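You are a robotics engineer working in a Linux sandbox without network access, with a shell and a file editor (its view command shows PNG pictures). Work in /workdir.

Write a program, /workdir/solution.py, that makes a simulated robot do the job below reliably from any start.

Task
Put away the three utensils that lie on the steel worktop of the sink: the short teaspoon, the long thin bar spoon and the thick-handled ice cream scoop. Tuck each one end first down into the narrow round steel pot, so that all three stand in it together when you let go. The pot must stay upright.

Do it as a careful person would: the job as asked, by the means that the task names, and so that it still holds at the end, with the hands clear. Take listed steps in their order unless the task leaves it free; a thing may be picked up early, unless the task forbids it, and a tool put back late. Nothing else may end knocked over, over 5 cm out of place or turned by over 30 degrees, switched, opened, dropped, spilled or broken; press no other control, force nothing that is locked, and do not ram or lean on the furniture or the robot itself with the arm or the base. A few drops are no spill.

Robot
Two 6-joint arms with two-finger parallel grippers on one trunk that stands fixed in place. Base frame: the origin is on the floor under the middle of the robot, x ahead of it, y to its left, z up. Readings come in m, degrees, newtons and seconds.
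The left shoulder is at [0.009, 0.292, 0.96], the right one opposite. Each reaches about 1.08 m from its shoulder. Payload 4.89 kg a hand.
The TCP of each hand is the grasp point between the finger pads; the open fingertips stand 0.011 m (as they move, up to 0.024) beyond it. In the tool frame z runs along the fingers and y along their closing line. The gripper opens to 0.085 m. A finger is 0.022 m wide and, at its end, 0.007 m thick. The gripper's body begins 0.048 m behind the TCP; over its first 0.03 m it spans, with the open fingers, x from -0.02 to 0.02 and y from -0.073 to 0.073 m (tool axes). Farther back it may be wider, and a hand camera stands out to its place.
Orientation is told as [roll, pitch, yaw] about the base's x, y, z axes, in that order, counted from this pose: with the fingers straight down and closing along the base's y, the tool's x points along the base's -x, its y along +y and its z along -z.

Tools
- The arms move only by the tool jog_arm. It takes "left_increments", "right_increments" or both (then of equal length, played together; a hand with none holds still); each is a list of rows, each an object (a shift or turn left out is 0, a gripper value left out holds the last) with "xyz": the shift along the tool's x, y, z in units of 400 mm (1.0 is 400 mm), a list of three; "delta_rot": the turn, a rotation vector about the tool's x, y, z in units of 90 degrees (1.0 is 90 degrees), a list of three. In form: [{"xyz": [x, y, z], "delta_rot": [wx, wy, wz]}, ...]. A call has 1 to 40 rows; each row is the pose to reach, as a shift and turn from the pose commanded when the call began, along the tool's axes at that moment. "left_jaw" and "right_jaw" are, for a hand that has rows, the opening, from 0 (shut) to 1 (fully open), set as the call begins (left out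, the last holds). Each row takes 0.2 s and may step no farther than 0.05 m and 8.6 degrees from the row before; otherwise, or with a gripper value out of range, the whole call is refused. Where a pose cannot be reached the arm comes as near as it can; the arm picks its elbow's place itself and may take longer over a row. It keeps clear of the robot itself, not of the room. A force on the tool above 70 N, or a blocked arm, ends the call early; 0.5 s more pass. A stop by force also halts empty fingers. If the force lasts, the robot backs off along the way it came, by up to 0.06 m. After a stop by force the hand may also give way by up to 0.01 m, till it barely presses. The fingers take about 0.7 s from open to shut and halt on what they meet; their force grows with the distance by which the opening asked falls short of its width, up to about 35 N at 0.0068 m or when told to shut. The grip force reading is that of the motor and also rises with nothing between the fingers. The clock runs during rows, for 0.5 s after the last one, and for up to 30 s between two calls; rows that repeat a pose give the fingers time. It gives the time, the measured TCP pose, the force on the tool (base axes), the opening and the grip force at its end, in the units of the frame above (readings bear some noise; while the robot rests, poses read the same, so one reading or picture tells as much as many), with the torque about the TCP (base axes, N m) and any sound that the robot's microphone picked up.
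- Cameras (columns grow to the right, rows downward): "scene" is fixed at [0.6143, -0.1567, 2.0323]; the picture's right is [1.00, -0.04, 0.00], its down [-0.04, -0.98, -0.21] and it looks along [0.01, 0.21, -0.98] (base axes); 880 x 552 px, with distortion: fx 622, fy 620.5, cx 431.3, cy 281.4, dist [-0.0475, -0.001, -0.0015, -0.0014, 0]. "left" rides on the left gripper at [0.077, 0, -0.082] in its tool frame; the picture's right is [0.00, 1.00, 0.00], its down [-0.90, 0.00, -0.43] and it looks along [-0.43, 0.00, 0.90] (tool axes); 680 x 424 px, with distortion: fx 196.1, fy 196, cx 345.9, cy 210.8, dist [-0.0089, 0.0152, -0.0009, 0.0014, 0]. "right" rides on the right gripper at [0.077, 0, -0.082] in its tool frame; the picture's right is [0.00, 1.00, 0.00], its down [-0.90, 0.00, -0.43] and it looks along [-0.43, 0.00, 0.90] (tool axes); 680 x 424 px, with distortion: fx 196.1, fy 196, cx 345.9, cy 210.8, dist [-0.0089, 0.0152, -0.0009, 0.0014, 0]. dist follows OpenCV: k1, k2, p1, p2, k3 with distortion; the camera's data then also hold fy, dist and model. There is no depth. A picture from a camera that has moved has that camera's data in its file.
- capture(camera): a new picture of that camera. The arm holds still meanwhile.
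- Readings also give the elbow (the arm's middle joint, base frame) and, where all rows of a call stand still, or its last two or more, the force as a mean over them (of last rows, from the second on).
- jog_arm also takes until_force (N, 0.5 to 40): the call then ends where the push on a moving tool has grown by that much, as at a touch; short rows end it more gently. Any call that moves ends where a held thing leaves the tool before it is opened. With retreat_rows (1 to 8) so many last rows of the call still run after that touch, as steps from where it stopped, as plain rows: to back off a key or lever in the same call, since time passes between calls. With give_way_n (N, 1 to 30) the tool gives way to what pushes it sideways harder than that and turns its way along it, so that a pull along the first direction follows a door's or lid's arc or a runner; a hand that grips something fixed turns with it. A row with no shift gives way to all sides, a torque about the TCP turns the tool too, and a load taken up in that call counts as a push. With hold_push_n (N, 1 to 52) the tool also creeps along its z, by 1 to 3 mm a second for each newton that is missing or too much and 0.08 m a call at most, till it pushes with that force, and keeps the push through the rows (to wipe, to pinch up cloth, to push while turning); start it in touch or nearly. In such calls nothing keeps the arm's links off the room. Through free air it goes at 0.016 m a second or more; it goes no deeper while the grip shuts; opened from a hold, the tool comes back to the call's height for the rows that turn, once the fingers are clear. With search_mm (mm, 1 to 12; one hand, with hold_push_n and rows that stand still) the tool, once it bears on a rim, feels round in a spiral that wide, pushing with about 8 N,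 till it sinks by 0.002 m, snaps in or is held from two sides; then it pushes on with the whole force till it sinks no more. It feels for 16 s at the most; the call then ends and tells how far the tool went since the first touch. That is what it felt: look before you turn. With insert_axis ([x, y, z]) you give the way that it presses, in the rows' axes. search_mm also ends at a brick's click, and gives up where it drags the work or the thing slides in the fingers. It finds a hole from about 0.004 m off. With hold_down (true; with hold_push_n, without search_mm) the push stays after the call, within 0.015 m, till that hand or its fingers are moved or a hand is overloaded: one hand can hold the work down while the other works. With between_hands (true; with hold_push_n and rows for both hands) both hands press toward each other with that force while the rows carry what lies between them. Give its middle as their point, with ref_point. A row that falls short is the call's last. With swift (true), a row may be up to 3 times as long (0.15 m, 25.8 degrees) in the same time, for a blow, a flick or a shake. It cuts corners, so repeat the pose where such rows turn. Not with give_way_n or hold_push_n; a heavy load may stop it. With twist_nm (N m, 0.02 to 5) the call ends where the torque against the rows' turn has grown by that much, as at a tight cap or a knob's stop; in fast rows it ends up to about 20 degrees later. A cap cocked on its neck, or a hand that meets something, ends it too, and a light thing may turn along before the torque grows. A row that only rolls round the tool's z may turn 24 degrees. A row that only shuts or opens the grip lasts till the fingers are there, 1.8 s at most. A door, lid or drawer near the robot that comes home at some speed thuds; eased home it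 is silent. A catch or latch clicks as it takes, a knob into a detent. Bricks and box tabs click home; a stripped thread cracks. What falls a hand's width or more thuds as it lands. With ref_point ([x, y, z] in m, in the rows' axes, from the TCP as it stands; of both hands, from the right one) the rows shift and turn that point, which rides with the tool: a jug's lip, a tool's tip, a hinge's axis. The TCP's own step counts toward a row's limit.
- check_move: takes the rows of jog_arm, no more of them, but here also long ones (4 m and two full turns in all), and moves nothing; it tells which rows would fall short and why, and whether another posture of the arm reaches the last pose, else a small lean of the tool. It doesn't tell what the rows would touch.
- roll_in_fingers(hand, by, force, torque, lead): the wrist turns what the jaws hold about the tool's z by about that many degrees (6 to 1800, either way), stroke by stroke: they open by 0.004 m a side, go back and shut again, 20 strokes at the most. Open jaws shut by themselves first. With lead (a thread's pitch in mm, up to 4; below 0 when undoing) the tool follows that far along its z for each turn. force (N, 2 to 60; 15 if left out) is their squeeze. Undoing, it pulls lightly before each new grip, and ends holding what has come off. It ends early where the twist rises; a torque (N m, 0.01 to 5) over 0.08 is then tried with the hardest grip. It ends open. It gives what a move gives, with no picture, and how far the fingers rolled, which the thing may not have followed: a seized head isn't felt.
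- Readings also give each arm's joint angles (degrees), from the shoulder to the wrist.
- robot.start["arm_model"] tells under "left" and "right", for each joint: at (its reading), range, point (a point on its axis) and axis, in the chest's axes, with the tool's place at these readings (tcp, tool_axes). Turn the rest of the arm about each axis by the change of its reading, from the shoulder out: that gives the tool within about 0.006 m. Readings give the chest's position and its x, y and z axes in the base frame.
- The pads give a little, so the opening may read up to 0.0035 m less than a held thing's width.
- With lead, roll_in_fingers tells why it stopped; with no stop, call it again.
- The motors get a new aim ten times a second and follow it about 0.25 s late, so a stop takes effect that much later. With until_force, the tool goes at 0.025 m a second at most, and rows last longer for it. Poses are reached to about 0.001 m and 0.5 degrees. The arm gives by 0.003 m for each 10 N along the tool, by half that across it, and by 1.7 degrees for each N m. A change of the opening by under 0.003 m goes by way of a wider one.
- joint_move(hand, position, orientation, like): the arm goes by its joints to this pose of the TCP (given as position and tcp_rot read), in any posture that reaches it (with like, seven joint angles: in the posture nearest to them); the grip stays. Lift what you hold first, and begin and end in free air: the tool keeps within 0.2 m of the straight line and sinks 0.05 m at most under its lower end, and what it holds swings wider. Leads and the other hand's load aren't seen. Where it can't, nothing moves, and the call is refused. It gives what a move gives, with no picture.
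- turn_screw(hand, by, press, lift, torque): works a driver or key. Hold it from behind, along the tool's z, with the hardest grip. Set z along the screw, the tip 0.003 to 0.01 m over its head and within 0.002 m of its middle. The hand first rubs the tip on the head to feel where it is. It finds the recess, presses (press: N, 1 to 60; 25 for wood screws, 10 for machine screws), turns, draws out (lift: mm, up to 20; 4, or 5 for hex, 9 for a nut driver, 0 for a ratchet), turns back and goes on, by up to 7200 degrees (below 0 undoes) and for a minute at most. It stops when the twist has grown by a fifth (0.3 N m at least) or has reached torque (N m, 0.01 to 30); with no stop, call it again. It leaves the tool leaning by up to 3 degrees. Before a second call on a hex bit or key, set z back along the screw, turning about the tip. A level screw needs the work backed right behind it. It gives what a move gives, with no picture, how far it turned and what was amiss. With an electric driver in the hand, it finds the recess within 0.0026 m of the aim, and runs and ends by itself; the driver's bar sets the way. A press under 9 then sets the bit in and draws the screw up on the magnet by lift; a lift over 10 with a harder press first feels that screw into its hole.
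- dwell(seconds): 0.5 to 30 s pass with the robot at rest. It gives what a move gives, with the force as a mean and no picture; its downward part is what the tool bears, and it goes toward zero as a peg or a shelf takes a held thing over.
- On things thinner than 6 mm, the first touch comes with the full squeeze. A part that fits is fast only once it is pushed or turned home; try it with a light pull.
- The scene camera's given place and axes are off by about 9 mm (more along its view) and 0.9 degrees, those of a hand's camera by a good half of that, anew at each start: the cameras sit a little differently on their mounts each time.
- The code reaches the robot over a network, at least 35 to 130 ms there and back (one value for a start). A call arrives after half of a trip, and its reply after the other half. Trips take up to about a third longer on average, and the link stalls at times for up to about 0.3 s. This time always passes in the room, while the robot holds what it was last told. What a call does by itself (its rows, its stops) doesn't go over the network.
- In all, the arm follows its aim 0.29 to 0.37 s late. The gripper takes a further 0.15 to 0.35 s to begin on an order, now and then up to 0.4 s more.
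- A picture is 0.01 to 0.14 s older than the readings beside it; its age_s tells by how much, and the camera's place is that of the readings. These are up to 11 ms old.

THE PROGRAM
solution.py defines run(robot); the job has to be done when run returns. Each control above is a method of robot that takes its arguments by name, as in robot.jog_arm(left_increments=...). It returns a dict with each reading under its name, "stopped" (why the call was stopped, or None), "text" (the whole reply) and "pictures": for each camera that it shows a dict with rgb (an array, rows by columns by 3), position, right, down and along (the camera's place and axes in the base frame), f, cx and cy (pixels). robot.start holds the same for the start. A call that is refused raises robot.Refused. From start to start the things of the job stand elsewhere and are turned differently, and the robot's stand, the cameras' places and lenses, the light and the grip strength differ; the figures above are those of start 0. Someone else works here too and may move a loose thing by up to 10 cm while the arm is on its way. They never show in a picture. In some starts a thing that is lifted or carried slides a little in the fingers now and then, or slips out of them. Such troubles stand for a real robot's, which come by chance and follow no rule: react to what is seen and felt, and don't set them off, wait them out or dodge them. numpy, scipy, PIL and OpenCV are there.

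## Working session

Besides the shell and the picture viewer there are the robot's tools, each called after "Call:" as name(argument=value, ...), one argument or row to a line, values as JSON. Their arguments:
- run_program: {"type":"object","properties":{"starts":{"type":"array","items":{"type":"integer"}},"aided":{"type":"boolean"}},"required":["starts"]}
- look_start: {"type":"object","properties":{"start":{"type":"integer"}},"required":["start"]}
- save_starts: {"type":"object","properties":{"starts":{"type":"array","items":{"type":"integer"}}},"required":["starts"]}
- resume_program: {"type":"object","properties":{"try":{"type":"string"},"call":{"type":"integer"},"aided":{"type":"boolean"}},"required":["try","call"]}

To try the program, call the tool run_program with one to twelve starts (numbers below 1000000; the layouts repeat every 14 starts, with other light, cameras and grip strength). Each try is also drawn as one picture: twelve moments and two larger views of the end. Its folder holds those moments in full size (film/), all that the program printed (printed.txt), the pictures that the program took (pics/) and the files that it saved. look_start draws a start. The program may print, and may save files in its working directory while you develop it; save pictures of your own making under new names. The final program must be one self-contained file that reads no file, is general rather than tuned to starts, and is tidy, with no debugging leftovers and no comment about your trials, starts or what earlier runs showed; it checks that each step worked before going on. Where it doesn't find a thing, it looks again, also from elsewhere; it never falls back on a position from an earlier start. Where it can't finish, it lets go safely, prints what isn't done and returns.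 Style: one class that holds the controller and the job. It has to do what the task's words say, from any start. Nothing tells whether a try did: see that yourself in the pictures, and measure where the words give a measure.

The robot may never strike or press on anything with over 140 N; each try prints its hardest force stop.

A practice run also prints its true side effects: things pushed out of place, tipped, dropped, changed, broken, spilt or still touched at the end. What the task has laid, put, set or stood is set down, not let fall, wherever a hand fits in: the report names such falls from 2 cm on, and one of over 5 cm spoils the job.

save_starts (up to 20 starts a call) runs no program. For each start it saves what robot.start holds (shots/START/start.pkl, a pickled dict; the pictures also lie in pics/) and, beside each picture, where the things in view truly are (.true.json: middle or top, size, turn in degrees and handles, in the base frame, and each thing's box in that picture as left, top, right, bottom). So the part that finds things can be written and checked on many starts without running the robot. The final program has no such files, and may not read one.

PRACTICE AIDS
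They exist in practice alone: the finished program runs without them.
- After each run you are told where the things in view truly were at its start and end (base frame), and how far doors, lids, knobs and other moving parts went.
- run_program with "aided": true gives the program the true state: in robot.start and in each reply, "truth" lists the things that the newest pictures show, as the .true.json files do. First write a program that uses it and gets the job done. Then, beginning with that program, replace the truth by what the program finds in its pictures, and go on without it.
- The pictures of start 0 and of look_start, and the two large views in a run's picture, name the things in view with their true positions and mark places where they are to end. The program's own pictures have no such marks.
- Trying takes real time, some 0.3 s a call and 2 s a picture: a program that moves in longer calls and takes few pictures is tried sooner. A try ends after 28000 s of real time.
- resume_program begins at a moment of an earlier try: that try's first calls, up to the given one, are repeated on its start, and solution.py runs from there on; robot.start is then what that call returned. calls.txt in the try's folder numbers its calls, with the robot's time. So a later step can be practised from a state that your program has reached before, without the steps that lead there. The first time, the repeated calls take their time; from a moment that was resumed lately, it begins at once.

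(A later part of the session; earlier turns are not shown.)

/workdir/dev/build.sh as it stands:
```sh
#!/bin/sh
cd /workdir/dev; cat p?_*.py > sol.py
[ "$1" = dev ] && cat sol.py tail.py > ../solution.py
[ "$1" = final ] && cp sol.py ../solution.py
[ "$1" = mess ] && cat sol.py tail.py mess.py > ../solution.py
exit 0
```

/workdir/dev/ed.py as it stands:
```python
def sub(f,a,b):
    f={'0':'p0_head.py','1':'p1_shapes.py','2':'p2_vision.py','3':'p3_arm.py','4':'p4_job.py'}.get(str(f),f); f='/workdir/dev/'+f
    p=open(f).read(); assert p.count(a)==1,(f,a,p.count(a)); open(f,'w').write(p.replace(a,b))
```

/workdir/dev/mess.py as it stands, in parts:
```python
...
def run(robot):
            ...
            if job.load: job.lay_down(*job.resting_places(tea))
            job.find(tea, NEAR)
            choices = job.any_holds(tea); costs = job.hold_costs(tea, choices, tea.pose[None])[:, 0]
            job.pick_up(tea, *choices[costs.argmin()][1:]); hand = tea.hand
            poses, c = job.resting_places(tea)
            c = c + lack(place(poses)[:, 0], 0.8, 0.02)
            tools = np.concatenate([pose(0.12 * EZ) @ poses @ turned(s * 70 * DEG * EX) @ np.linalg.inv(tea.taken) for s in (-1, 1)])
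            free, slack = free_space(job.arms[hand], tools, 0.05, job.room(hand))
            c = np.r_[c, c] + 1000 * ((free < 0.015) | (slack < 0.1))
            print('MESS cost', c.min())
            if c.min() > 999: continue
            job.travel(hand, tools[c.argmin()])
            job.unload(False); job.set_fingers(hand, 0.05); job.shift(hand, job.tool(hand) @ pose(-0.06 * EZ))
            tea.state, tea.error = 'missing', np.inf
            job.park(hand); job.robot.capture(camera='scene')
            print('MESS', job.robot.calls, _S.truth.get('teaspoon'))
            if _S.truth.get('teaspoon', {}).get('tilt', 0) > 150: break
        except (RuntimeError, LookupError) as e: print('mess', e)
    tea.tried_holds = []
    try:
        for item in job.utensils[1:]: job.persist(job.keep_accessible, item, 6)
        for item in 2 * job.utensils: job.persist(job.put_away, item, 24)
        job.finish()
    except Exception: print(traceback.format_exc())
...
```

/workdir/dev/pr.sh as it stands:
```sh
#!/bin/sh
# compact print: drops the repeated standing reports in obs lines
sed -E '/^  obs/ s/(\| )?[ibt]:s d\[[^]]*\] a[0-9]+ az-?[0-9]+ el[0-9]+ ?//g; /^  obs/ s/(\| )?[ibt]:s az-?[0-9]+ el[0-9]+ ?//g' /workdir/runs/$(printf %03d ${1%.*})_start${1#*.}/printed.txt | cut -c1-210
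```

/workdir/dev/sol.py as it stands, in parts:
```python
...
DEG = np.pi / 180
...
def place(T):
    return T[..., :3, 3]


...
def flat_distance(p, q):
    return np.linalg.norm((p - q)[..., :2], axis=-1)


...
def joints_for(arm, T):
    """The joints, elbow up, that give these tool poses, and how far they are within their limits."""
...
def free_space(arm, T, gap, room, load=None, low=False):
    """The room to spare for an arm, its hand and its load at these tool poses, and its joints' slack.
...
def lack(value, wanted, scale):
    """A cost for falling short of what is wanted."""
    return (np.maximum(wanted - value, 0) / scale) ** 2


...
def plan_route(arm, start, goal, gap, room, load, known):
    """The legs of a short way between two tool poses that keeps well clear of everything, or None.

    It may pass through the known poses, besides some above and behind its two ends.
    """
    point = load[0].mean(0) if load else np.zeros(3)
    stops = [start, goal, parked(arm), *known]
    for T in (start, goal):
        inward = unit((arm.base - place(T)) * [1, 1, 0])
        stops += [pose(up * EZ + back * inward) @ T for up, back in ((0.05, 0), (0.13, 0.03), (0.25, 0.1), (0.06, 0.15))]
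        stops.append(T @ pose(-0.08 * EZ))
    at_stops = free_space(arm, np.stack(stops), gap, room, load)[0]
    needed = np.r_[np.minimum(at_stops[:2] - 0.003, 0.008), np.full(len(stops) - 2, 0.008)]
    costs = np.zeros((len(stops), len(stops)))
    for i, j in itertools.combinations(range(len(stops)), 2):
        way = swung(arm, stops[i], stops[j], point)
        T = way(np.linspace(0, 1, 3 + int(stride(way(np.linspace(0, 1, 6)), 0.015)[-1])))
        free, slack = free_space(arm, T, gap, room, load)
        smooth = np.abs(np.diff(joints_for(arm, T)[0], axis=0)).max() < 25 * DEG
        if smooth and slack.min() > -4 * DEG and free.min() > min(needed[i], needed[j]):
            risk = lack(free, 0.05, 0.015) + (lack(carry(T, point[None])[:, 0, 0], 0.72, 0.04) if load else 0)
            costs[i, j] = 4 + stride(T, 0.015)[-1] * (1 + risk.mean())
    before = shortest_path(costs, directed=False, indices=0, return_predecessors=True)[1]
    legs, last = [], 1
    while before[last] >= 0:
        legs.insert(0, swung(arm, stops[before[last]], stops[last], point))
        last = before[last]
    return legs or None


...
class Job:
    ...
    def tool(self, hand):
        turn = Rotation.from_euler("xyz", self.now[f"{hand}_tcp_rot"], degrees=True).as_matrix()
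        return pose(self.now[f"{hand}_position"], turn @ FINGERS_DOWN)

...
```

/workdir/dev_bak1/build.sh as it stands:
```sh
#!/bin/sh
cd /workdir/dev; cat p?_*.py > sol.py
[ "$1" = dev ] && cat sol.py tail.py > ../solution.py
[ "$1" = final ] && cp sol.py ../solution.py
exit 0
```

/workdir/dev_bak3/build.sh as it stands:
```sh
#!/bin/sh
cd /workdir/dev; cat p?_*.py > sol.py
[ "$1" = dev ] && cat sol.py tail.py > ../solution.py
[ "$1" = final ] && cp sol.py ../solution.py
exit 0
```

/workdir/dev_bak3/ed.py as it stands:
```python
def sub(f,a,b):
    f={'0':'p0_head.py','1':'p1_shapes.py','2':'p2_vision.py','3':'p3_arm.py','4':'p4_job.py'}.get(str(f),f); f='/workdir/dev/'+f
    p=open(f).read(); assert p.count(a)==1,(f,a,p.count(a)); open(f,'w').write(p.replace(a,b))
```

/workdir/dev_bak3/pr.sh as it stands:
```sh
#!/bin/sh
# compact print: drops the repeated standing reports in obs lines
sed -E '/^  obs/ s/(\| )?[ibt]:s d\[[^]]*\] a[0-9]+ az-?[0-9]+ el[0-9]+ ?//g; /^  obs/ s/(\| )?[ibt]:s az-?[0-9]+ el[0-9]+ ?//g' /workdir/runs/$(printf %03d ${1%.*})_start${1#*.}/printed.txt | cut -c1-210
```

Call:
run_program(
  starts=[2,9],
  aided=true,
)

```text
start 2: the program ran to its end; ended at 551 s after 167 calls; force stops 0; side effects: none; picture: runs/021_start2/film.png
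truly, at the start (base frame, m): ice cream scoop middle [0.819, -0.25, 0.923], turned -110.0 degrees; steel spoon pot middle [0.841, 0.101, 0.96], turned 139.0 degrees; teaspoon middle [0.771, 0.261, 0.917], turned 67.0 degrees; bar spoon middle [0.68, -0.004, 0.914], turned -67.0 degrees
truly, at the end (base frame, m): ice cream scoop middle [0.861, 0.105, 0.998], turned 8.0 degrees; steel spoon pot middle [0.841, 0.101, 0.96], turned 140.0 degrees; teaspoon middle [1.044, 0.288, 0.918], turned -76.0 degrees; bar spoon middle [0.883, 0.086, 1.043], turned 4.0 degrees
truly, parts that move: spray bottle trigger turns from 0 (shut) to 20 (open) degrees: -0 at the start, -0 to -0 on the way, -0 at the end; top sink unit drawer slides from 0 (shut) to 475 (open) mm: 0 at the start, 0 to 0 on the way, 0 at the end; second sink unit drawer slides from 0 (shut) to 475 (open) mm: 0 at the start, 0 to 0 on the way, 0 at the end; tap lever turns from 0 (shut) to 40 (open) degrees: 0 at the start, 0 to 0 on the way, 0 at the end; tap spout turns from 0 (shut) to 60 (open) degrees: 0 at the start, 0 to 0 on the way, 0 at the end
,0,0] e4 | i:s d[-2,0,1] a3 az7 el61  p0.77 t0.35
    fit003 held bar 0.54 [0.66, 0.36] d[0,1,2] a2 [1, 1, 0, 0, 0, 9] taken d[1,0,2] a2
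  plan cost 1.7 lean 17 dir 1 tool az 51 el 11 v [-13, -25, 15, -25, -2, -16] foot z 0.008
  obs029 [134] t=386.1 left p:l d[0,0,0] e4 | i:s d[-2,0,1] a3 az7 el61 | b:h d[-1,1,2] a1  p0.74 t0.35
    fit004 held bar 0.62 [0.73, 0.47] d[-1,1,2] a1 [0, 1, 0, -1, 0, -5] taken d[0,0,2] a1
    [139] t=400.7 right rows 10 pos [0.8724, 0.0585, 1.1125] F [0.5, 0.6, 1.0] gap 0.0037 :: stopped in row 7 (right hand): 
UNLOAD in pot [139] foot [-12. -25.  11.]
  obs030 [144] t=412.6 left p:l d[2,-2,0] e5  t0.34 p0.75
  obs031 [146] t=417.2 left p:l d[2,3,0] e6  t0.32 p0.70
    fit005 standing ice 0.62 [0.58, 0.54] d[-1,3,4] a6 
    fit006 standing bar 0.60 [0.54, 0.62] d[5,2,3] a0 
  obs032 [148] t=430.8 left i:s d[-1,3,4] a6 az4 el64 | b:s d[5,2,3] a0 az3 el62  i0.04/0.43
CHECKED i:s d[-1,3,4] a6 az4 el64 | b:s d[5,2,3] a0 az3 el62 truth pot [0.841, 0.101, 0.96]
the teaspoon cannot be got at
  obs033 [150] t=456.8 left i:s d[-1,3,4] a6 az4 el64 | b:s d[5,2,3] a0 az3 el62 | t:l d[-3,4,-1] a6 e3  t0.79/0.79
the teaspoon cannot be got at
  obs034 [152] t=467.3 left i:s d[-1,3,4] a6 az4 el64 | b:s d[5,2,3] a0 az3 el62 | t:l d[-3,5,-1] a5 e2  t0.66/0.67
the teaspoon cannot be got at
  obs035 [154] t=477.6 left i:s d[-1,3,4] a6 az4 el64 | b:s d[5,2,3] a0 az3 el62 | t:l d[-3,5,-1] a5 e2  t0.68/0.68
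the teaspoon cannot be got at
  obs036 [156] t=487.7 left i:s d[-1,3,4] a6 az4 el64 | b:s d[5,2,3] a0 az3 el62 | t:l d[-3,5,-1] a5 e2  t0.70/0.71
the teaspoon cannot be got at
  obs037 [158] t=498.3 left i:s d[-1,3,4] a6 az4 el64 | b:s d[5,2,3] a0 az3 el62 | t:l d[-3,5,-1] a6 e3  t0.79/0.79
the teaspoon cannot be got at
  obs038 [160] t=507.7 left i:s d[-1,3,4] a6 az4 el64 | b:s d[5,2,3] a0 az3 el62 | t:l d[-3,5,-1] a6 e3  t0.78/0.78
the teaspoon cannot be got at
  obs039 [162] t=518.2 left i:s d[-1,3,4] a6 az4 el64 | b:s d[5,2,3] a0 az3 el62 | t:l d[-3,4,-1] a6 e3  t0.79/0.78
the teaspoon cannot be got at
  obs040 [164] t=527.6 left i:s d[-1,3,4] a6 az4 el64 | b:s d[5,2,3] a0 az3 el62 | t:l d[-3,4,-1] a6 e3  t0.80/0.80
the teaspoon cannot be got at
  obs041 [166] t=537.2 left i:s d[-1,3,4] a6 az4 el64 | b:s d[5,2,3] a0 az3 el62 | t:l d[-3,4,-1] a6 e3  t0.80/0.80
the teaspoon cannot be got at
Not done: the teaspoon is not in the pot.
END t 551.2 cpu 198 {'pot': 'lying', 'ice cream scoop': 'standing', 'bar spoon': 'standing', 'teaspoon': 'lying'}

start 9: the program ran to its end; ended at 49 s after 17 calls; force stops 0; side effects: none; picture: runs/021_start9/film.png
truly, at the start (base frame, m): ice cream scoop middle [0.848, -0.02, 0.923], turned 111.0 degrees; steel spoon pot middle [0.816, 0.158, 0.96], turned -79.0 degrees; teaspoon middle [0.687, 0.334, 0.917], turned -14.0 degrees; bar spoon middle [0.71, -0.05, 0.914], turned -95.0 degrees
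truly, at the end (base frame, m): ice cream scoop middle [0.848, -0.02, 0.923], turned 111.0 degrees; steel spoon pot middle [0.816, 0.158, 0.96], turned -79.0 degrees; teaspoon middle [0.772, 0.259, 0.917], turned 27.0 degrees; bar spoon middle [0.71, -0.05, 0.914], turned -95.0 degrees; tap spout middle [1.1, 0.65, 1.182], turned to 0.0 degrees (shut 0.0, open 60.0); tap lever middle [1.178, 0.59, 0.982], turned to 0.0 degrees (shut 0.0, open 40.0); spray bottle trigger middle [1.038, -0.055, 1.135], turned to -0.0 degrees (shut 0.0, open 20.0)
truly, parts that move: top sink unit drawer slides from 0 (shut) to 475 (open) mm: 0 at the start, 0 to 0 on the way, 0 at the end; tap spout turns from 0 (shut) to 60 (open) degrees: 0 at the start, 0 to 0 on the way, 0 at the end; tap lever turns from 0 (shut) to 40 (open) degrees: 0 at the start, 0 to 0 on the way, 0 at the end; spray bottle trigger turns from 0 (shut) to 20 (open) degrees: -0 at the start, -0 to -0 on the way, -0 at the end
and
no free way for the left hand
no free way for the left hand
no free way for the left hand
PICK ice cream scoop left (0.028, 12, False) cost 0.1 t=49.3
no free way for the left hand
PICK ice cream scoop left (0.028, 20, False) cost 0.3 t=49.3
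no free way for the left hand
PICK ice cream scoop left (0.028, 12, False) cost 0.1 t=49.3
no free way for the left hand
PICK ice cream scoop left (0.028, 4, False) cost 0.0 t=49.3
no free way for the left hand
PICK ice cream scoop left (0.028, 20, False) cost 0.3 t=49.3
no free way for the left hand
PICK bar spoon left (0.055, 0, False) cost 0.0 t=49.3
no free way for the left hand
PICK bar spoon left (0.02, 0, False) cost 0.0 t=49.3
no free way for the left hand
PICK bar spoon right (0.02, 0, True) cost 0.0 t=49.3
no free way for the left hand
PICK bar spoon right (0.02, 0, False) cost 0.0 t=49.3
no free way for the left hand
PICK bar spoon right (0.055, 0, False) cost 0.0 t=49.3
no free way for the left hand
no free way for the left hand
no free way for the left hand
no free way for the left hand
no free way for the left hand
no free way for the left hand
PICK ice cream scoop right (0.028, 4, False) cost 1.8 t=49.3
no free way for the left hand
PICK ice cream scoop left (0.028, 4, True) cost 1.8 t=49.3
no free way for the left hand
PICK ice cream scoop right (0.028, 4, True) cost 1.8 t=49.3
no free way for the left hand
PICK ice cream scoop right (0.028, 12, False) cost 1.9 t=49.3
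no free way for the left hand
PICK ice cream scoop right (0.028, 20, False) cost 2.1 t=49.3
no free way for the left hand
PICK bar spoon right (0.055, 0, True) cost 0.0 t=49.3
no free way for the left hand
PICK bar spoon left (0.02, 0, True) cost 0.0 t=49.3
no free way for the left hand
PICK bar spoon left (0.055, 0, True) cost 0.0 t=49.3
no free way for the left hand
PICK bar spoon left (0.055, 0, False) cost 0.0 t=49.3
no free way for the left hand
PICK bar spoon left (0.02, 0, False) cost 0.0 t=49.3
no free way for the left hand
no free way for the left hand
no free way for the left hand
no free way for the left hand
no free way for the left hand
no free way for the left hand
no free way for the left hand
no free way for the left hand
no free way for the left hand
no free way for the left hand
Not done: the ice cream scoop is not in the pot.
Not done: the bar spoon is not in the pot.
Not done: the teaspoon is not in the pot.
END t 49.3 cpu 380 {'pot': 'lying', 'ice cream scoop': 'lying', 'bar spoon': 'lying', 'teaspoon': 'missing'}
```

```bash
cd /workdir/dev; sh pr.sh 21.9 | head -22; tail -12 ../runs/021_start9/calls.txt | cut -c1-200; sh pr.sh 21.2 | grep -v "fit0\|plan cost\|width" | head -62
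```

```text
ready p:l d[6,7,0] e35 | i:l d[14,10,0] a3 e35 | b:l d[12,7,-1] a1 e35 | t:l d[9,5,0] a2 e35 ['p0.83/0.32', 'i0.78/0.63', 'b1.03/0.44', 't0.71/0.71']
  obs000 [3] t=18.0 left p:l d[2,-1,0] e3 | i:l d[3,0,0] a0 e6 | b:l d[5,3,-1] a1 e6  i0.53/0.77 b0.50/0.46 p0.80/0.82
CHECKED p:l d[2,-1,0] e3 | i:l d[3,0,0] a0 e6 | b:l d[5,3,-1] a1 e6 truth pot [0.816, 0.158, 0.96]
  obs001 [5] t=26.0 left t:l d[3,-1,0] a3 e3  t0.60/0.60
PICK teaspoon left (0.008, 0, False) cost 0.0 t=26.0
  obs002 [7] t=29.2 left t:l d[1,0,0] a2 e2  b0.30 t0.84
  obs003 [9] t=31.4 left t:l d[0,0,0] a2 e2  t0.82
  width 0.0059
MESS cost 1.2361432737123368
UNLOAD [15] foot [-64. 114. 121.]
mess no free way for the left hand
mess no free way for the left hand
mess no free way for the left hand
mess no free way for the left hand
mess no free way for the left hand
mess no free way for the left hand
mess no free way for the left hand
mess no free way for the left hand
no free way for the left hand
no free way for the left hand
no free way for the left hand
no free way for the left hand
6 29.2 s jog_arm
7 29.3 s capture
8 31.4 s jog_arm
9 31.5 s capture
10 33.7 s jog_arm
11 36.5 s jog_arm
12 37.7 s jog_arm
13 39.0 s jog_arm
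14 41.4 s jog_arm
15 45.4 s jog_arm
16 46.9 s jog_arm
17 49.3 s jog_arm
ready p:l d[7,6,0] e35 | i:l d[10,10,0] a2 e35 | b:l d[11,8,-1] a1 e35 | t:l d[13,5,0] a1 e35 ['p0.76/0.31', 'i0.70/0.52', 'b0.79/0.79', 't0.76/0.63']
  obs000 [3] t=17.6 left p:l d[-1,2,0] e3 | t:l d[2,3,0] a2 e5  b0.44/0.36 t0.62/0.63 p0.88/0.88
CHECKED p:l d[-1,2,0] e3 | t:l d[2,3,0] a2 e5 truth pot [0.841, 0.101, 0.96]
PICK teaspoon left (0.008, 0, False) cost 0.0 t=17.6
  obs001 [5] t=24.6 left t:l d[1,2,0] a0 e3  t0.63
  obs002 [7] t=26.7 left t:l d[1,0,0] a0 e2  t0.63
MESS cost 0.19025845694925747
UNLOAD [14] foot [-82.  94. 120.]
MESS 18 {'name': 'teaspoon', 'centre': [0.801, 0.156, 0.917], 'size': [0.14, 0.029, 0.014], 'yaw': 50.0, 'tilt': 5, 'foot_top_z': [0.909, 0.925], 'handles': [[0.788, 0.141, 0.917]]}
  obs003 [20] t=54.3 left p:l d[-1,2,0] e3  p0.72 t0.39/0.39
  obs004 [24] t=65.6 left p:l d[-1,2,0] e2 | t:l d[2,2,0] a0 e22  p0.83 t0.57/0.29
  obs005 [26] t=70.0 left p:l d[-1,2,0] e2 | b:l d[4,5,-1] a4 e8 | t:l d[-1,3,0] a0 e3  p0.84 b0.54/0.59 t0.90/0.91
PICK teaspoon left (0.008, 28, False) cost 1.4 t=70.0
  obs006 [28] t=78.3 left p:l d[0,2,0] e3 | b:l d[8,3,-1] a1 e5 | t:l d[4,2,0] a1 e3  p0.91 b0.56 t0.59/0.59
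  obs007 [30] t=81.2 left p:l d[-1,2,0] e3 | t:l d[3,2,0] a1 e2  p0.82 t0.54/0.55
MESS cost 0.29326771370022026
UNLOAD [37] foot [ 52. 129. 119.]
MESS 41 {'name': 'teaspoon', 'centre': [0.885, 0.229, 0.917], 'size': [0.14, 0.029, 0.014], 'yaw': -159.0, 'tilt': 5, 'foot_top_z': [0.909, 0.925], 'handles': [[0.903, 0.236, 0.917]]}
  obs008 [43] t=117.2 left p:l d[-1,2,0] e3 | i:l d[-10,-28,0] a0 e21 | t:l d[-3,-2,0] a1 e22  p0.77 i0.27/0.55 b0.34 t0.73/0.73
  obs009 [46] t=129.6 left t:l d[-1,2,0] a0 e3  t0.70/0.70
PICK teaspoon left (0.008, 0, True) cost 0.0 t=129.6
  obs010 [48] t=135.0 left p:l d[1,2,0] e3 | t:l d[3,1,0] a1 e3  p0.84 t0.77
  obs011 [50] t=137.1 left t:l d[3,1,0] a1 e2  t0.73
MESS cost 0.11425956066883354
UNLOAD [56] foot [ 66.  66. 120.]
MESS 60 {'name': 'teaspoon', 'centre': [0.94, 0.22, 0.917], 'size': [0.14, 0.029, 0.014], 'yaw': 156.0, 'tilt': 5, 'foot_top_z': [0.909, 0.925], 'handles': [[0.958, 0.212, 0.917]]}
  obs012 [62] t=166.9 left t:l d[0,3,0] a2 e22  t0.55/0.55
  obs013 [64] t=170.8 left p:l d[1,2,0] e3 | t:l d[-2,1,0] a1 e2  p0.88 t0.98/0.98
PICK teaspoon left (0.008, 8, True) cost 0.1 t=170.8
  obs014 [67] t=179.7 left p:l d[1,2,0] e3 | t:l d[3,-1,0] a1 e3  p0.74 t0.71
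  obs015 [69] t=181.7 left t:l d[3,0,0] a0 e3  t0.73
MESS cost 0.007116958830672265
UNLOAD [75] foot [111. 182. 120.]
MESS 79 {'name': 'teaspoon', 'centre': [1.044, 0.288, 0.918], 'size': [0.14, 0.029, 0.014], 'yaw': -76.0, 'tilt': 176, 'foot_top_z': [0.907, 0.929], 'handles': [[1.039, 0.307, 0.919]]}
  obs016 [81] t=212.5 left p:l d[2,1,0] e4  p0.83 t0.41/0.36
  obs017 [85] t=225.1 left t:l d[-3,3,-1] a5 e22  t0.66/0.44
  obs018 [87] t=227.8 left t:l d[-3,3,-1] a6 e2  t0.49/0.49
  obs019 [89] t=240.8 left i:l d[0,0,0] a2 e2  i0.13/0.69
PICK ice cream scoop right (0.028, 4, False) cost 0.0 t=240.8
  obs020 [93] t=266.7 right i:l d[0,-1,0] a0 e2  i0.73
  obs021 [95] t=268.8 right i:l d[1,-1,0] a0 e2  i0.73
  obs022 [103] t=293.8 left p:l d[-1,3,0] e4 | b:l d[8,3,-1] a1 e5 | t:l d[-3,3,-1] a6 e2  p0.75 b0.46 t0.51
  obs023 [106] t=296.8 left p:l d[-2,3,0] e4 | i:h d[-1,0,-2] a2 | b:l d[8,3,-1] a1 e5 | t:l d[-3,3,-1] a6 e2  p0.76 b0.46 t0.50
    [111] t=311.6 right rows 10 pos [0.8538, 0.1055, 1.035] F [-0.4, 0.6, 0.5] gap 0.0184 :: stopped in row 10 (right hand) 
UNLOAD in pot [111] foot [-19.  -2.  15.]
  obs024 [116] t=327.6 right p:l d[0,0,0] e4 | b:l d[1,4,-1] a1 e4  b0.60 t0.13 p0.78
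  obs025 [118] t=330.6 right p:l d[0,0,0] e4 | b:l d[1,5,-1] a1 e5  b0.60 t0.13 p0.73
CHECKED p:l d[0,0,0] e4 | i:s d[-2,0,1] a3 az7 el61 | b:l d[1,5,-1] a1 e5 truth pot [0.841, 0.101, 0.96]
PICK bar spoon right (0.055, 0, False) cost 0.0 t=330.6
  obs026 [121] t=357.1 right | b:l d[1,-2,-1] a1 e2  b0.60
  obs027 [123] t=359.2 right | b:l d[1,-3,-1] a1 e2  b0.69
  obs028 [131] t=382.1 left p:l d[0,0,0] e4  p0.77 t0.35
  obs029 [134] t=386.1 left p:l d[0,0,0] e4 | b:h d[-1,1,2] a1  p0.74 t0.35
    [139] t=400.7 right rows 10 pos [0.8724, 0.0585, 1.1125] F [0.5, 0.6, 1.0] gap 0.0037 :: stopped in row 7 (right hand): 
UNLOAD in pot [139] foot [-12. -25.  11.]
  obs030 [144] t=412.6 left p:l d[2,-2,0] e5  t0.34 p0.75
  obs031 [146] t=417.2 left p:l d[2,3,0] e6  t0.32 p0.70
  obs032 [148] t=430.8 left  i0.04/0.43
CHECKED i:s d[-1,3,4] a6 az4 el64 | b:s d[5,2,3] a0 az3 el62 truth pot [0.841, 0.101, 0.96]
the teaspoon cannot be got at
  obs033 [150] t=456.8 left | t:l d[-3,4,-1] a6 e3  t0.79/0.79
the teaspoon cannot be got at
```

View /workdir/runs/021_start9/film.png

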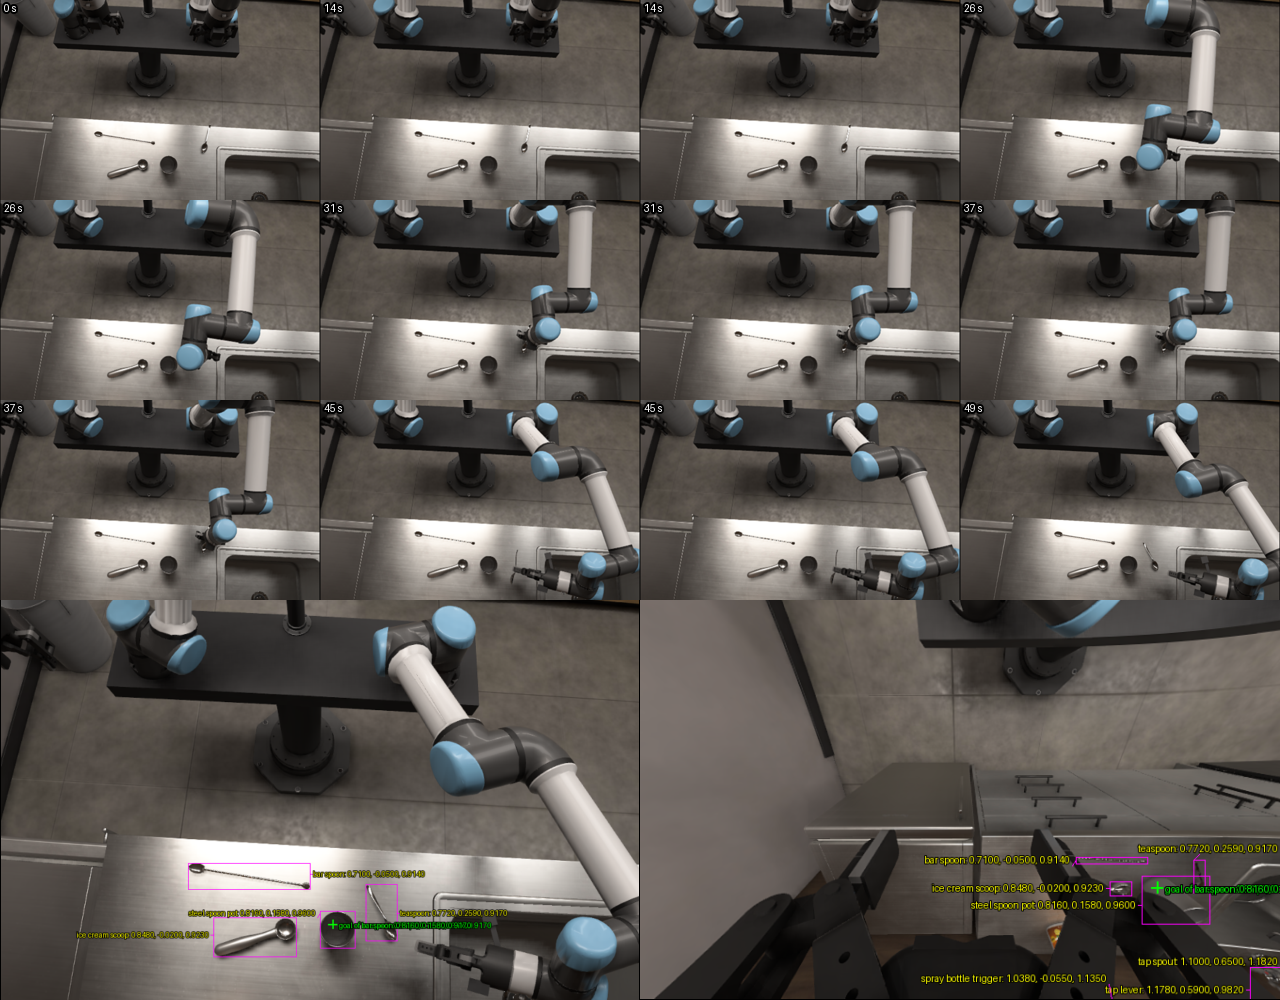

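```bash
cd /workdir/dev; cat > _e.py <<'E'
from ed import sub
sub(3,'''    at_stops = free_space(arm, np.stack(stops), gap, room, load)[0]
    needed = np.r_[np.minimum(at_stops[:2] - 0.003, 0.008), np.full(len(stops) - 2, 0.008)]
''','''    free, slack = free_space(arm, np.stack([start, goal]), gap, room, load)
    needed = np.r_[np.minimum(free - 0.003, 0.008), np.full(len(stops) - 2, 0.008)]
    least_slack = min(slack[0], 0) - 4 * DEG
''')
sub(3,'''slack.min() > -4 * DEG and''','''slack.min() > least_slack and''')
sub('mess.py','''            c = np.r_[c, c] + 1000''','''            land = place(tools) + 0.09 * tools[:, :3, 2]
            c = np.r_[c, c] + ((land[:, 0] - 0.8) / 0.03) ** 2 + lack(-np.abs(land[:, 1] - 0.05), -0.22, 0.03) + lack(flat_distance(land, place(job.pot.pose)), 0.17, 0.03) + 1000''')
sub('mess.py','''            tea.state, tea.error = 'missing', np.inf
''','''            tea.state, tea.error = 'missing', np.inf
            print('MESS slack', joints_for(job.arms[hand], job.tool(hand))[1] / DEG)
''')
E
python _e.py; ./build.sh mess; python - <<'E'
import sys; sys.path.insert(0,'/workdir/dev')
import re
print(open('/workdir/runs/021_start9/calls.txt').read()[:300])
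E
```

```text
1 13.9 s jog_arm
2 18.0 s jog_arm
3 18.1 s capture
4 26.0 s jog_arm
5 26.1 s capture
6 29.2 s jog_arm
7 29.3 s capture
8 31.4 s jog_arm
9 31.5 s capture
10 33.7 s jog_arm
11 36.5 s jog_arm
12 37.7 s jog_arm
13 39.0 s jog_arm
14 41.4 s jog_arm
15 45.4 s jog_arm
16 46.9 s jog_arm
17 49.3 s jog_arm
```

Call:
run_program(
  starts=[9,2],
  aided=true,
)

```text
start 9: the program ran to its end; ended at 736 s after 228 calls; force stops 0; side effects: none; picture: runs/022_start9/film.png
truly, at the start (base frame, m): ice cream scoop middle [0.848, -0.02, 0.923], turned 111.0 degrees; steel spoon pot middle [0.816, 0.158, 0.96], turned -79.0 degrees; teaspoon middle [0.687, 0.334, 0.917], turned -14.0 degrees; bar spoon middle [0.71, -0.05, 0.914], turned -95.0 degrees
truly, at the end (base frame, m): ice cream scoop middle [0.837, 0.157, 0.998], turned -2.0 degrees; steel spoon pot middle [0.816, 0.158, 0.96], turned -79.0 degrees; teaspoon middle [0.811, 0.175, 0.979], turned 178.0 degrees; bar spoon middle [0.854, 0.146, 1.045], turned 8.0 degrees
truly, parts that move: top sink unit drawer slides from 0 (shut) to 475 (open) mm: 0 at the start, 0 to 0 on the way, 0 at the end; second sink unit drawer slides from 0 (shut) to 475 (open) mm: 0 at the start, 0 to 0 on the way, 0 at the end; spray bottle trigger turns from 0 (shut) to 20 (open) degrees: -0 at the start, -0 to -0 on the way, -0 at the end; tap spout turns from 0 (shut) to 60 (open) degrees: 0 at the start, 0 to 0 on the way, 0 at the end; tap lever turns from 0 (shut) to 40 (open) degrees: 0 at the start, 0 to 0 on the way, 0 at the end
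 obs039 [176] t=560.4 right i:s d[1,2,-2] a2 az-5 el56 | b:s d[4,3,0] a1 az8 el65 | t:l d[-1,2,-1] a3 e2  t0.65/0.65
PICK teaspoon right (0.008, 20, True) cost 0.3 t=560.4
  obs040 [179] t=576.0 right i:s d[1,2,-2] a2 az-5 el56 | b:s d[4,3,0] a1 az8 el65 | t:l d[-1,2,-1] a3 e2  t1.02
  obs041 [181] t=578.2 right i:s d[1,2,-2] a2 az-5 el56 | b:s d[4,3,0] a1 az8 el65 | t:l d[2,-5,-1] a3 e3  t0.78
the fingers did not get the teaspoon
  obs042 [189] t=592.7 right i:s d[1,2,-2] a2 az-5 el56 | b:s d[4,3,0] a1 az8 el65 | t:l d[0,2,-1] a3 e22  t0.95/0.34
  obs043 [191] t=599.8 right i:s d[1,2,-2] a2 az-5 el56 | b:s d[4,3,0] a1 az8 el65  t0.48/0.49
  obs044 [195] t=611.9 right p:l d[1,3,0] e5 | i:s d[1,2,-2] a2 az-5 el56 | b:s d[4,3,0] a1 az8 el65 | t:l d[-3,0,-1] a5 e4  p0.44 t0.51/0.51
PICK teaspoon right (0.008, 20, False) cost 0.3 t=611.9
  obs045 [197] t=625.8 right i:s d[1,2,-2] a2 az-5 el56 | b:s d[4,3,0] a1 az8 el65 | t:l d[-1,2,-1] a4 e2  t0.80
  obs046 [199] t=627.9 right i:s d[1,2,-2] a2 az-5 el56 | b:s d[4,3,0] a1 az8 el65 | t:l d[-1,2,-1] a4 e2  t0.66
  width 0.0054
  plan cost 2.5 lean 5 dir -175 tool az 3 el 19 v [11, 25, 6, 24, 1, 18] foot z 0.045
  obs047 [207] t=651.1 left p:l d[3,-1,0] e5 | i:s d[3,-1,-2] a2 az-5 el56 | b:s d[6,0,0] a1 az8 el65  p0.72
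    fit007 held tea 0.36 [0.3, 0.38] d[-1,-1,-3] a4 [1, -1, -1, 8, 0, 6] taken d[1,0,-2] a4
  plan cost 3.0 lean 2 dir -163 tool az -3 el 15 v [11, 24, 9, 24, 0, 18] foot z 0.044
  obs048 [210] t=654.0 left p:l d[3,-1,0] e5 | i:s d[3,-1,-2] a2 az-5 el56 | b:s d[6,0,0] a1 az8 el65 | t:h d[-1,0,-4] a6  p0.74
    fit008 held tea 0.47 [0.39, 0.48] d[1,1,0] a8 [-4, 0, 0, 10, 0, -4] taken d[1,0,-3] a4
UNLOAD in pot [215] foot [10. 24. 44.]
  obs049 [220] t=682.0 left p:l d[0,-2,0] e4  p0.69
  obs050 [222] t=687.9 left p:l d[-3,1,0] e4  p0.54/0.54
    fit009 standing ice 0.59 [0.55, 0.54] d[-5,0,1] a5 
    fit010 standing bar 0.55 [0.6, 0.41] d[-1,2,-2] a1 
    fit011 standing tea 0.63 [0.66, 0.26] d[12,-9,11] a59 
  obs051 [224] t=706.5 left i:s d[-5,0,1] a5 az1 el62 | b:s d[-1,2,-2] a1 az8 el65 | t:s d[12,-9,11] a59 az-23 el53  i0.15/0.43
  obs052 [226] t=723.0 left i:s d[-5,0,1] a5 az1 el62 | b:s d[-1,2,-2] a1 az8 el65 | t:s d[12,-9,11] a59 az-23 el53  b0.24/0.27
CHECKED i:s d[-5,0,1] a5 az1 el62 | b:s d[-1,2,-2] a1 az8 el65 | t:s d[12,-9,11] a59 az-23 el53 truth pot [0.816, 0.158, 0.96]
END t 736.3 cpu 223 {'pot': 'lying', 'ice cream scoop': 'standing', 'bar spoon': 'standing', 'teaspoon': 'standing'}

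start 2: the program ran to its end; ended at 668 s after 209 calls; force stops 0; side effects: none; picture: runs/022_start2/film.png
truly, at the start (base frame, m): ice cream scoop middle [0.819, -0.25, 0.923], turned -110.0 degrees; steel spoon pot middle [0.841, 0.101, 0.96], turned 139.0 degrees; teaspoon middle [0.771, 0.261, 0.917], turned 67.0 degrees; bar spoon middle [0.68, -0.004, 0.914], turned -67.0 degrees
truly, at the end (base frame, m): ice cream scoop middle [0.859, 0.108, 0.998], turned 15.0 degrees; steel spoon pot middle [0.841, 0.101, 0.96], turned 140.0 degrees; teaspoon middle [0.839, 0.126, 0.986], turned 48.0 degrees; bar spoon middle [0.884, 0.089, 1.043], turned 9.0 degrees
truly, parts that move: spray bottle trigger turns from 0 (shut) to 20 (open) degrees: -0 at the start, -0 to -0 on the way, -0 at the end; top sink unit drawer slides from 0 (shut) to 475 (open) mm: 0 at the start, 0 to 0 on the way, 0 at the end; second sink unit drawer slides from 0 (shut) to 475 (open) mm: 0 at the start, 0 to 0 on the way, 0 at the end; tap lever turns from 0 (shut) to 40 (open) degrees: 0 at the start, 0 to 0 on the way, 0 at the end
[152] foot [-105.   56.  128.]
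the teaspoon slipped out
  obs033 [156] t=473.0 left p:l d[-3,-1,0] e4  p0.76
  obs034 [158] t=476.2 left p:l d[-3,-1,0] e4  p0.82
    fit007 standing ice 0.61 [0.66, 0.47] d[-1,0,0] a3 
    fit008 standing bar 0.57 [0.52, 0.58] d[-1,0,4] a1 
CHECKED p:l d[-3,-1,0] e4 | i:s d[-1,0,0] a3 az10 el61 | b:s d[-1,0,4] a1 az9 el62 truth pot [0.841, 0.101, 0.96]
  obs035 [160] t=501.0 left p:l d[-3,-2,0] e4 | i:s d[0,-1,0] a3 az10 el61 | b:s d[-1,-1,4] a1 az9 el62 | t:l d[0,-4,0] a4 e22  p0.69 t0.51/0.51
  obs036 [162] t=504.4 left p:l d[-4,-2,0] e4 | i:s d[-2,0,0] a3 az10 el61 | b:s d[-2,0,4] a1 az9 el62 | t:l d[-3,-1,0] a3 e3  p0.78 t0.53/0.50
PICK teaspoon left (-0.025, 0, False) cost 0.0 t=504.4
  obs037 [164] t=518.4 left i:s d[-2,0,0] a3 az10 el61 | b:s d[-2,0,4] a1 az9 el62 | t:l d[0,-3,0] a1 e3  t0.44/0.33
  obs038 [166] t=521.3 left i:s d[-2,0,0] a3 az10 el61 | b:s d[-2,0,4] a1 az9 el62 | t:l d[1,-2,0] a3 e3  t0.51/0.51
  width 0.008
LAY DOWN
UNLOAD [175] foot [ 62. 184.   2.]
PICK teaspoon left (0.008, 20, True) cost 0.3 t=554.4
  obs039 [180] t=569.0 left i:s d[-2,0,0] a3 az10 el61 | b:s d[-2,0,4] a1 az9 el62 | t:l d[3,1,0] a2 e4  t0.59/0.59
  obs040 [182] t=571.8 left i:s d[-2,0,0] a3 az10 el61 | b:s d[-2,0,4] a1 az9 el62 | t:l d[1,-2,0] a4 e3  t0.60/0.60
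  width 0.0059
  plan cost 4.5 lean 4 dir 169 tool az 24 el 21 v [4, 28, 0, 29, -6, 18] foot z 0.045
  obs041 [192] t=602.5 right p:l d[-4,-2,0] e4 | i:s d[-2,0,0] a3 az10 el61 | b:s d[-2,0,4] a1 az9 el62  p0.83
    fit009 held tea 0.41 [0.54, 0.15] d[-2,-2,-3] a4 [-4, 0, -2, 0, 0, 9] taken d[1,0,0] a4
  plan cost 3.7 lean 3 dir 176 tool az 25 el 21 v [1, 28, -2, 28, -7, 18] foot z 0.042
  obs042 [195] t=605.1 right p:l d[-4,-2,0] e4 | i:s d[-2,0,0] a3 az10 el61 | b:s d[-2,0,4] a1 az9 el62 | t:h d[-3,-2,-3] a3  p0.74
    fit010 held tea 0.38 [0.25, 0.43] d[0,-1,0] a5 [0, 0, 0, -1, 0, -8] taken d[0,-1,0] a3
UNLOAD in pot [200] foot [ 1. 28. 42.]
  obs043 [206] t=630.3 right p:l d[-1,0,0] e4  p0.66
  obs044 [208] t=632.7 right p:l d[-1,0,0] e4  p0.47/0.47
    fit011 standing ice 0.58 [0.54, 0.53] d[0,1,1] a2 
    fit012 standing bar 0.59 [0.53, 0.6] d[3,1,2] a2 
    fit013 standing tea 0.76 [0.78, 0.51] d[-4,-6,3] a10 
CHECKED p:l d[-1,0,0] e4 | i:s d[0,1,1] a2 az9 el60 | b:s d[3,1,2] a2 az7 el60 | t:s d[-4,-6,3] a10 az50 el56 truth pot [0.841, 0.101, 0.96]
END t 667.5 cpu 218 {'pot': 'lying', 'ice cream scoop': 'standing', 'bar spoon': 'standing', 'teaspoon': 'standing'}
```

```bash
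cd /workdir/dev; ls; cat build.sh; wc -l p*.py tail.py; sh pr.sh 22.9 | grep -i MESS; sh pr.sh 22.2 | grep -i MESS
```

```text
_e.py
base.py
build.sh
cal.py
cal2.py
e1.py
e2.py
e3.py
e4.py
e5.py
e6.py
ed.py
fake.py
fe.py
kin.py
kin_only.py
lyeval.py
lyflip.py
lyparts.py
lyshow.py
mess.py
ob.py
old_p1.txt
old_p2.txt
old_p3.txt
p0_head.py
p1_shapes.py
p2_vision.py
p3_arm.py
p4_job.py
pr.sh
rel.py
replay.py
sol.py
t1.py
t10.py
t11.py
t12.py
t13.py
t14.py
t2.py
t20.py
t21.py
t22.py
t23.py
t24.py
t25.py
t26.py
t27.py
t28.py
t29.py
t3.py
t30.py
t31.py
t32.py
t33.py
t4.py
t5.py
t6.py
t7.py
t8.py
t9.py
tail.py
tr.py
vis0.py
#!/bin/sh
cd /workdir/dev; cat p?_*.py > sol.py
[ "$1" = dev ] && cat sol.py tail.py > ../solution.py
[ "$1" = final ] && cp sol.py ../solution.py
[ "$1" = mess ] && cat sol.py tail.py mess.py > ../solution.py
exit 0
   98 p0_head.py
  145 p1_shapes.py
  296 p2_vision.py
  318 p3_arm.py
  658 p4_job.py
   99 tail.py
 1614 total
MESS cost 5.667986707358861
MESS slack 33.52244864910703
MESS 19 {'name': 'teaspoon', 'centre': [0.824, -0.2, 0.917], 'size': [0.14, 0.029, 0.014], 'yaw': 24.0, 'tilt': 13, 'foot_top_z': [0.907, 0.928], 'handles': [[0.807, -0.208, 0.917]]}
MESS cost 3.5144448688354046
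MESS slack 44.972034548962064
MESS 37 {'name': 'teaspoon', 'centre': [0.777, -0.045, 0.917], 'size': [0.14, 0.029, 0.014], 'yaw': -46.0, 'tilt': 5, 'foot_top_z': [0.909, 0.925], 'handles': [[0.763, -0.031, 0.917]]}
MESS cost 3.4270959708040865
MESS slack 15.042803937422688
MESS 57 {'name': 'teaspoon', 'centre': [0.778, 0.018, 0.917], 'size': [0.14, 0.029, 0.014], 'yaw': -108.0, 'tilt': 13, 'foot_top_z': [0.907, 0.928], 'handles': [[0.784, 0.036, 0.917]]}
MESS cost 3.859141405141854
MESS slack 22.936389503052425
MESS 80 {'name': 'teaspoon', 'centre': [0.791, -0.044, 0.918], 'size': [0.14, 0.029, 0.014], 'yaw': -81.0, 'tilt': 176, 'foot_top_z': [0.907, 0.929], 'handles': [[0.788, -0.025, 0.919]]}
MESS cost 2.4143096602169427
MESS slack 11.217189994172264
MESS 20 {'name': 'teaspoon', 'centre': [0.875, 0.299, 0.917], 'size': [0.14, 0.029, 0.014], 'yaw': 168.0, 'tilt': 13, 'foot_top_z': [0.907, 0.928], 'handles': [[0.894, 0.295, 0.917]]}
MESS cost 3.2982537674843107
MESS slack -1.0810122741893167
MESS 38 {'name': 'teaspoon', 'centre': [0.873, 0.22, 0.917], 'size': [0.14, 0.029, 0.014], 'yaw': 88.0, 'tilt': 18, 'foot_top_z': [0.906, 0.929], 'handles': [[0.872, 0.2, 0.917]]}
MESS cost 1.9996864735011646
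MESS slack 10.182853108051852
MESS 59 {'name': 'teaspoon', 'centre': [0.763, 0.304, 0.917], 'size': [0.14, 0.029, 0.014], 'yaw': -22.0, 'tilt': 0, 'foot_top_z': [0.91, 0.924], 'handles': [[0.745, 0.311, 0.917]]}
MESS cost 2.6012988027877437
MESS slack 2.3029475650716082
MESS 77 {'name': 'teaspoon', 'centre': [0.751, 0.31, 0.918], 'size': [0.14, 0.029, 0.014], 'yaw': -18.0, 'tilt': 176, 'foot_top_z': [0.907, 0.929], 'handles': [[0.732, 0.316, 0.919]]}
```

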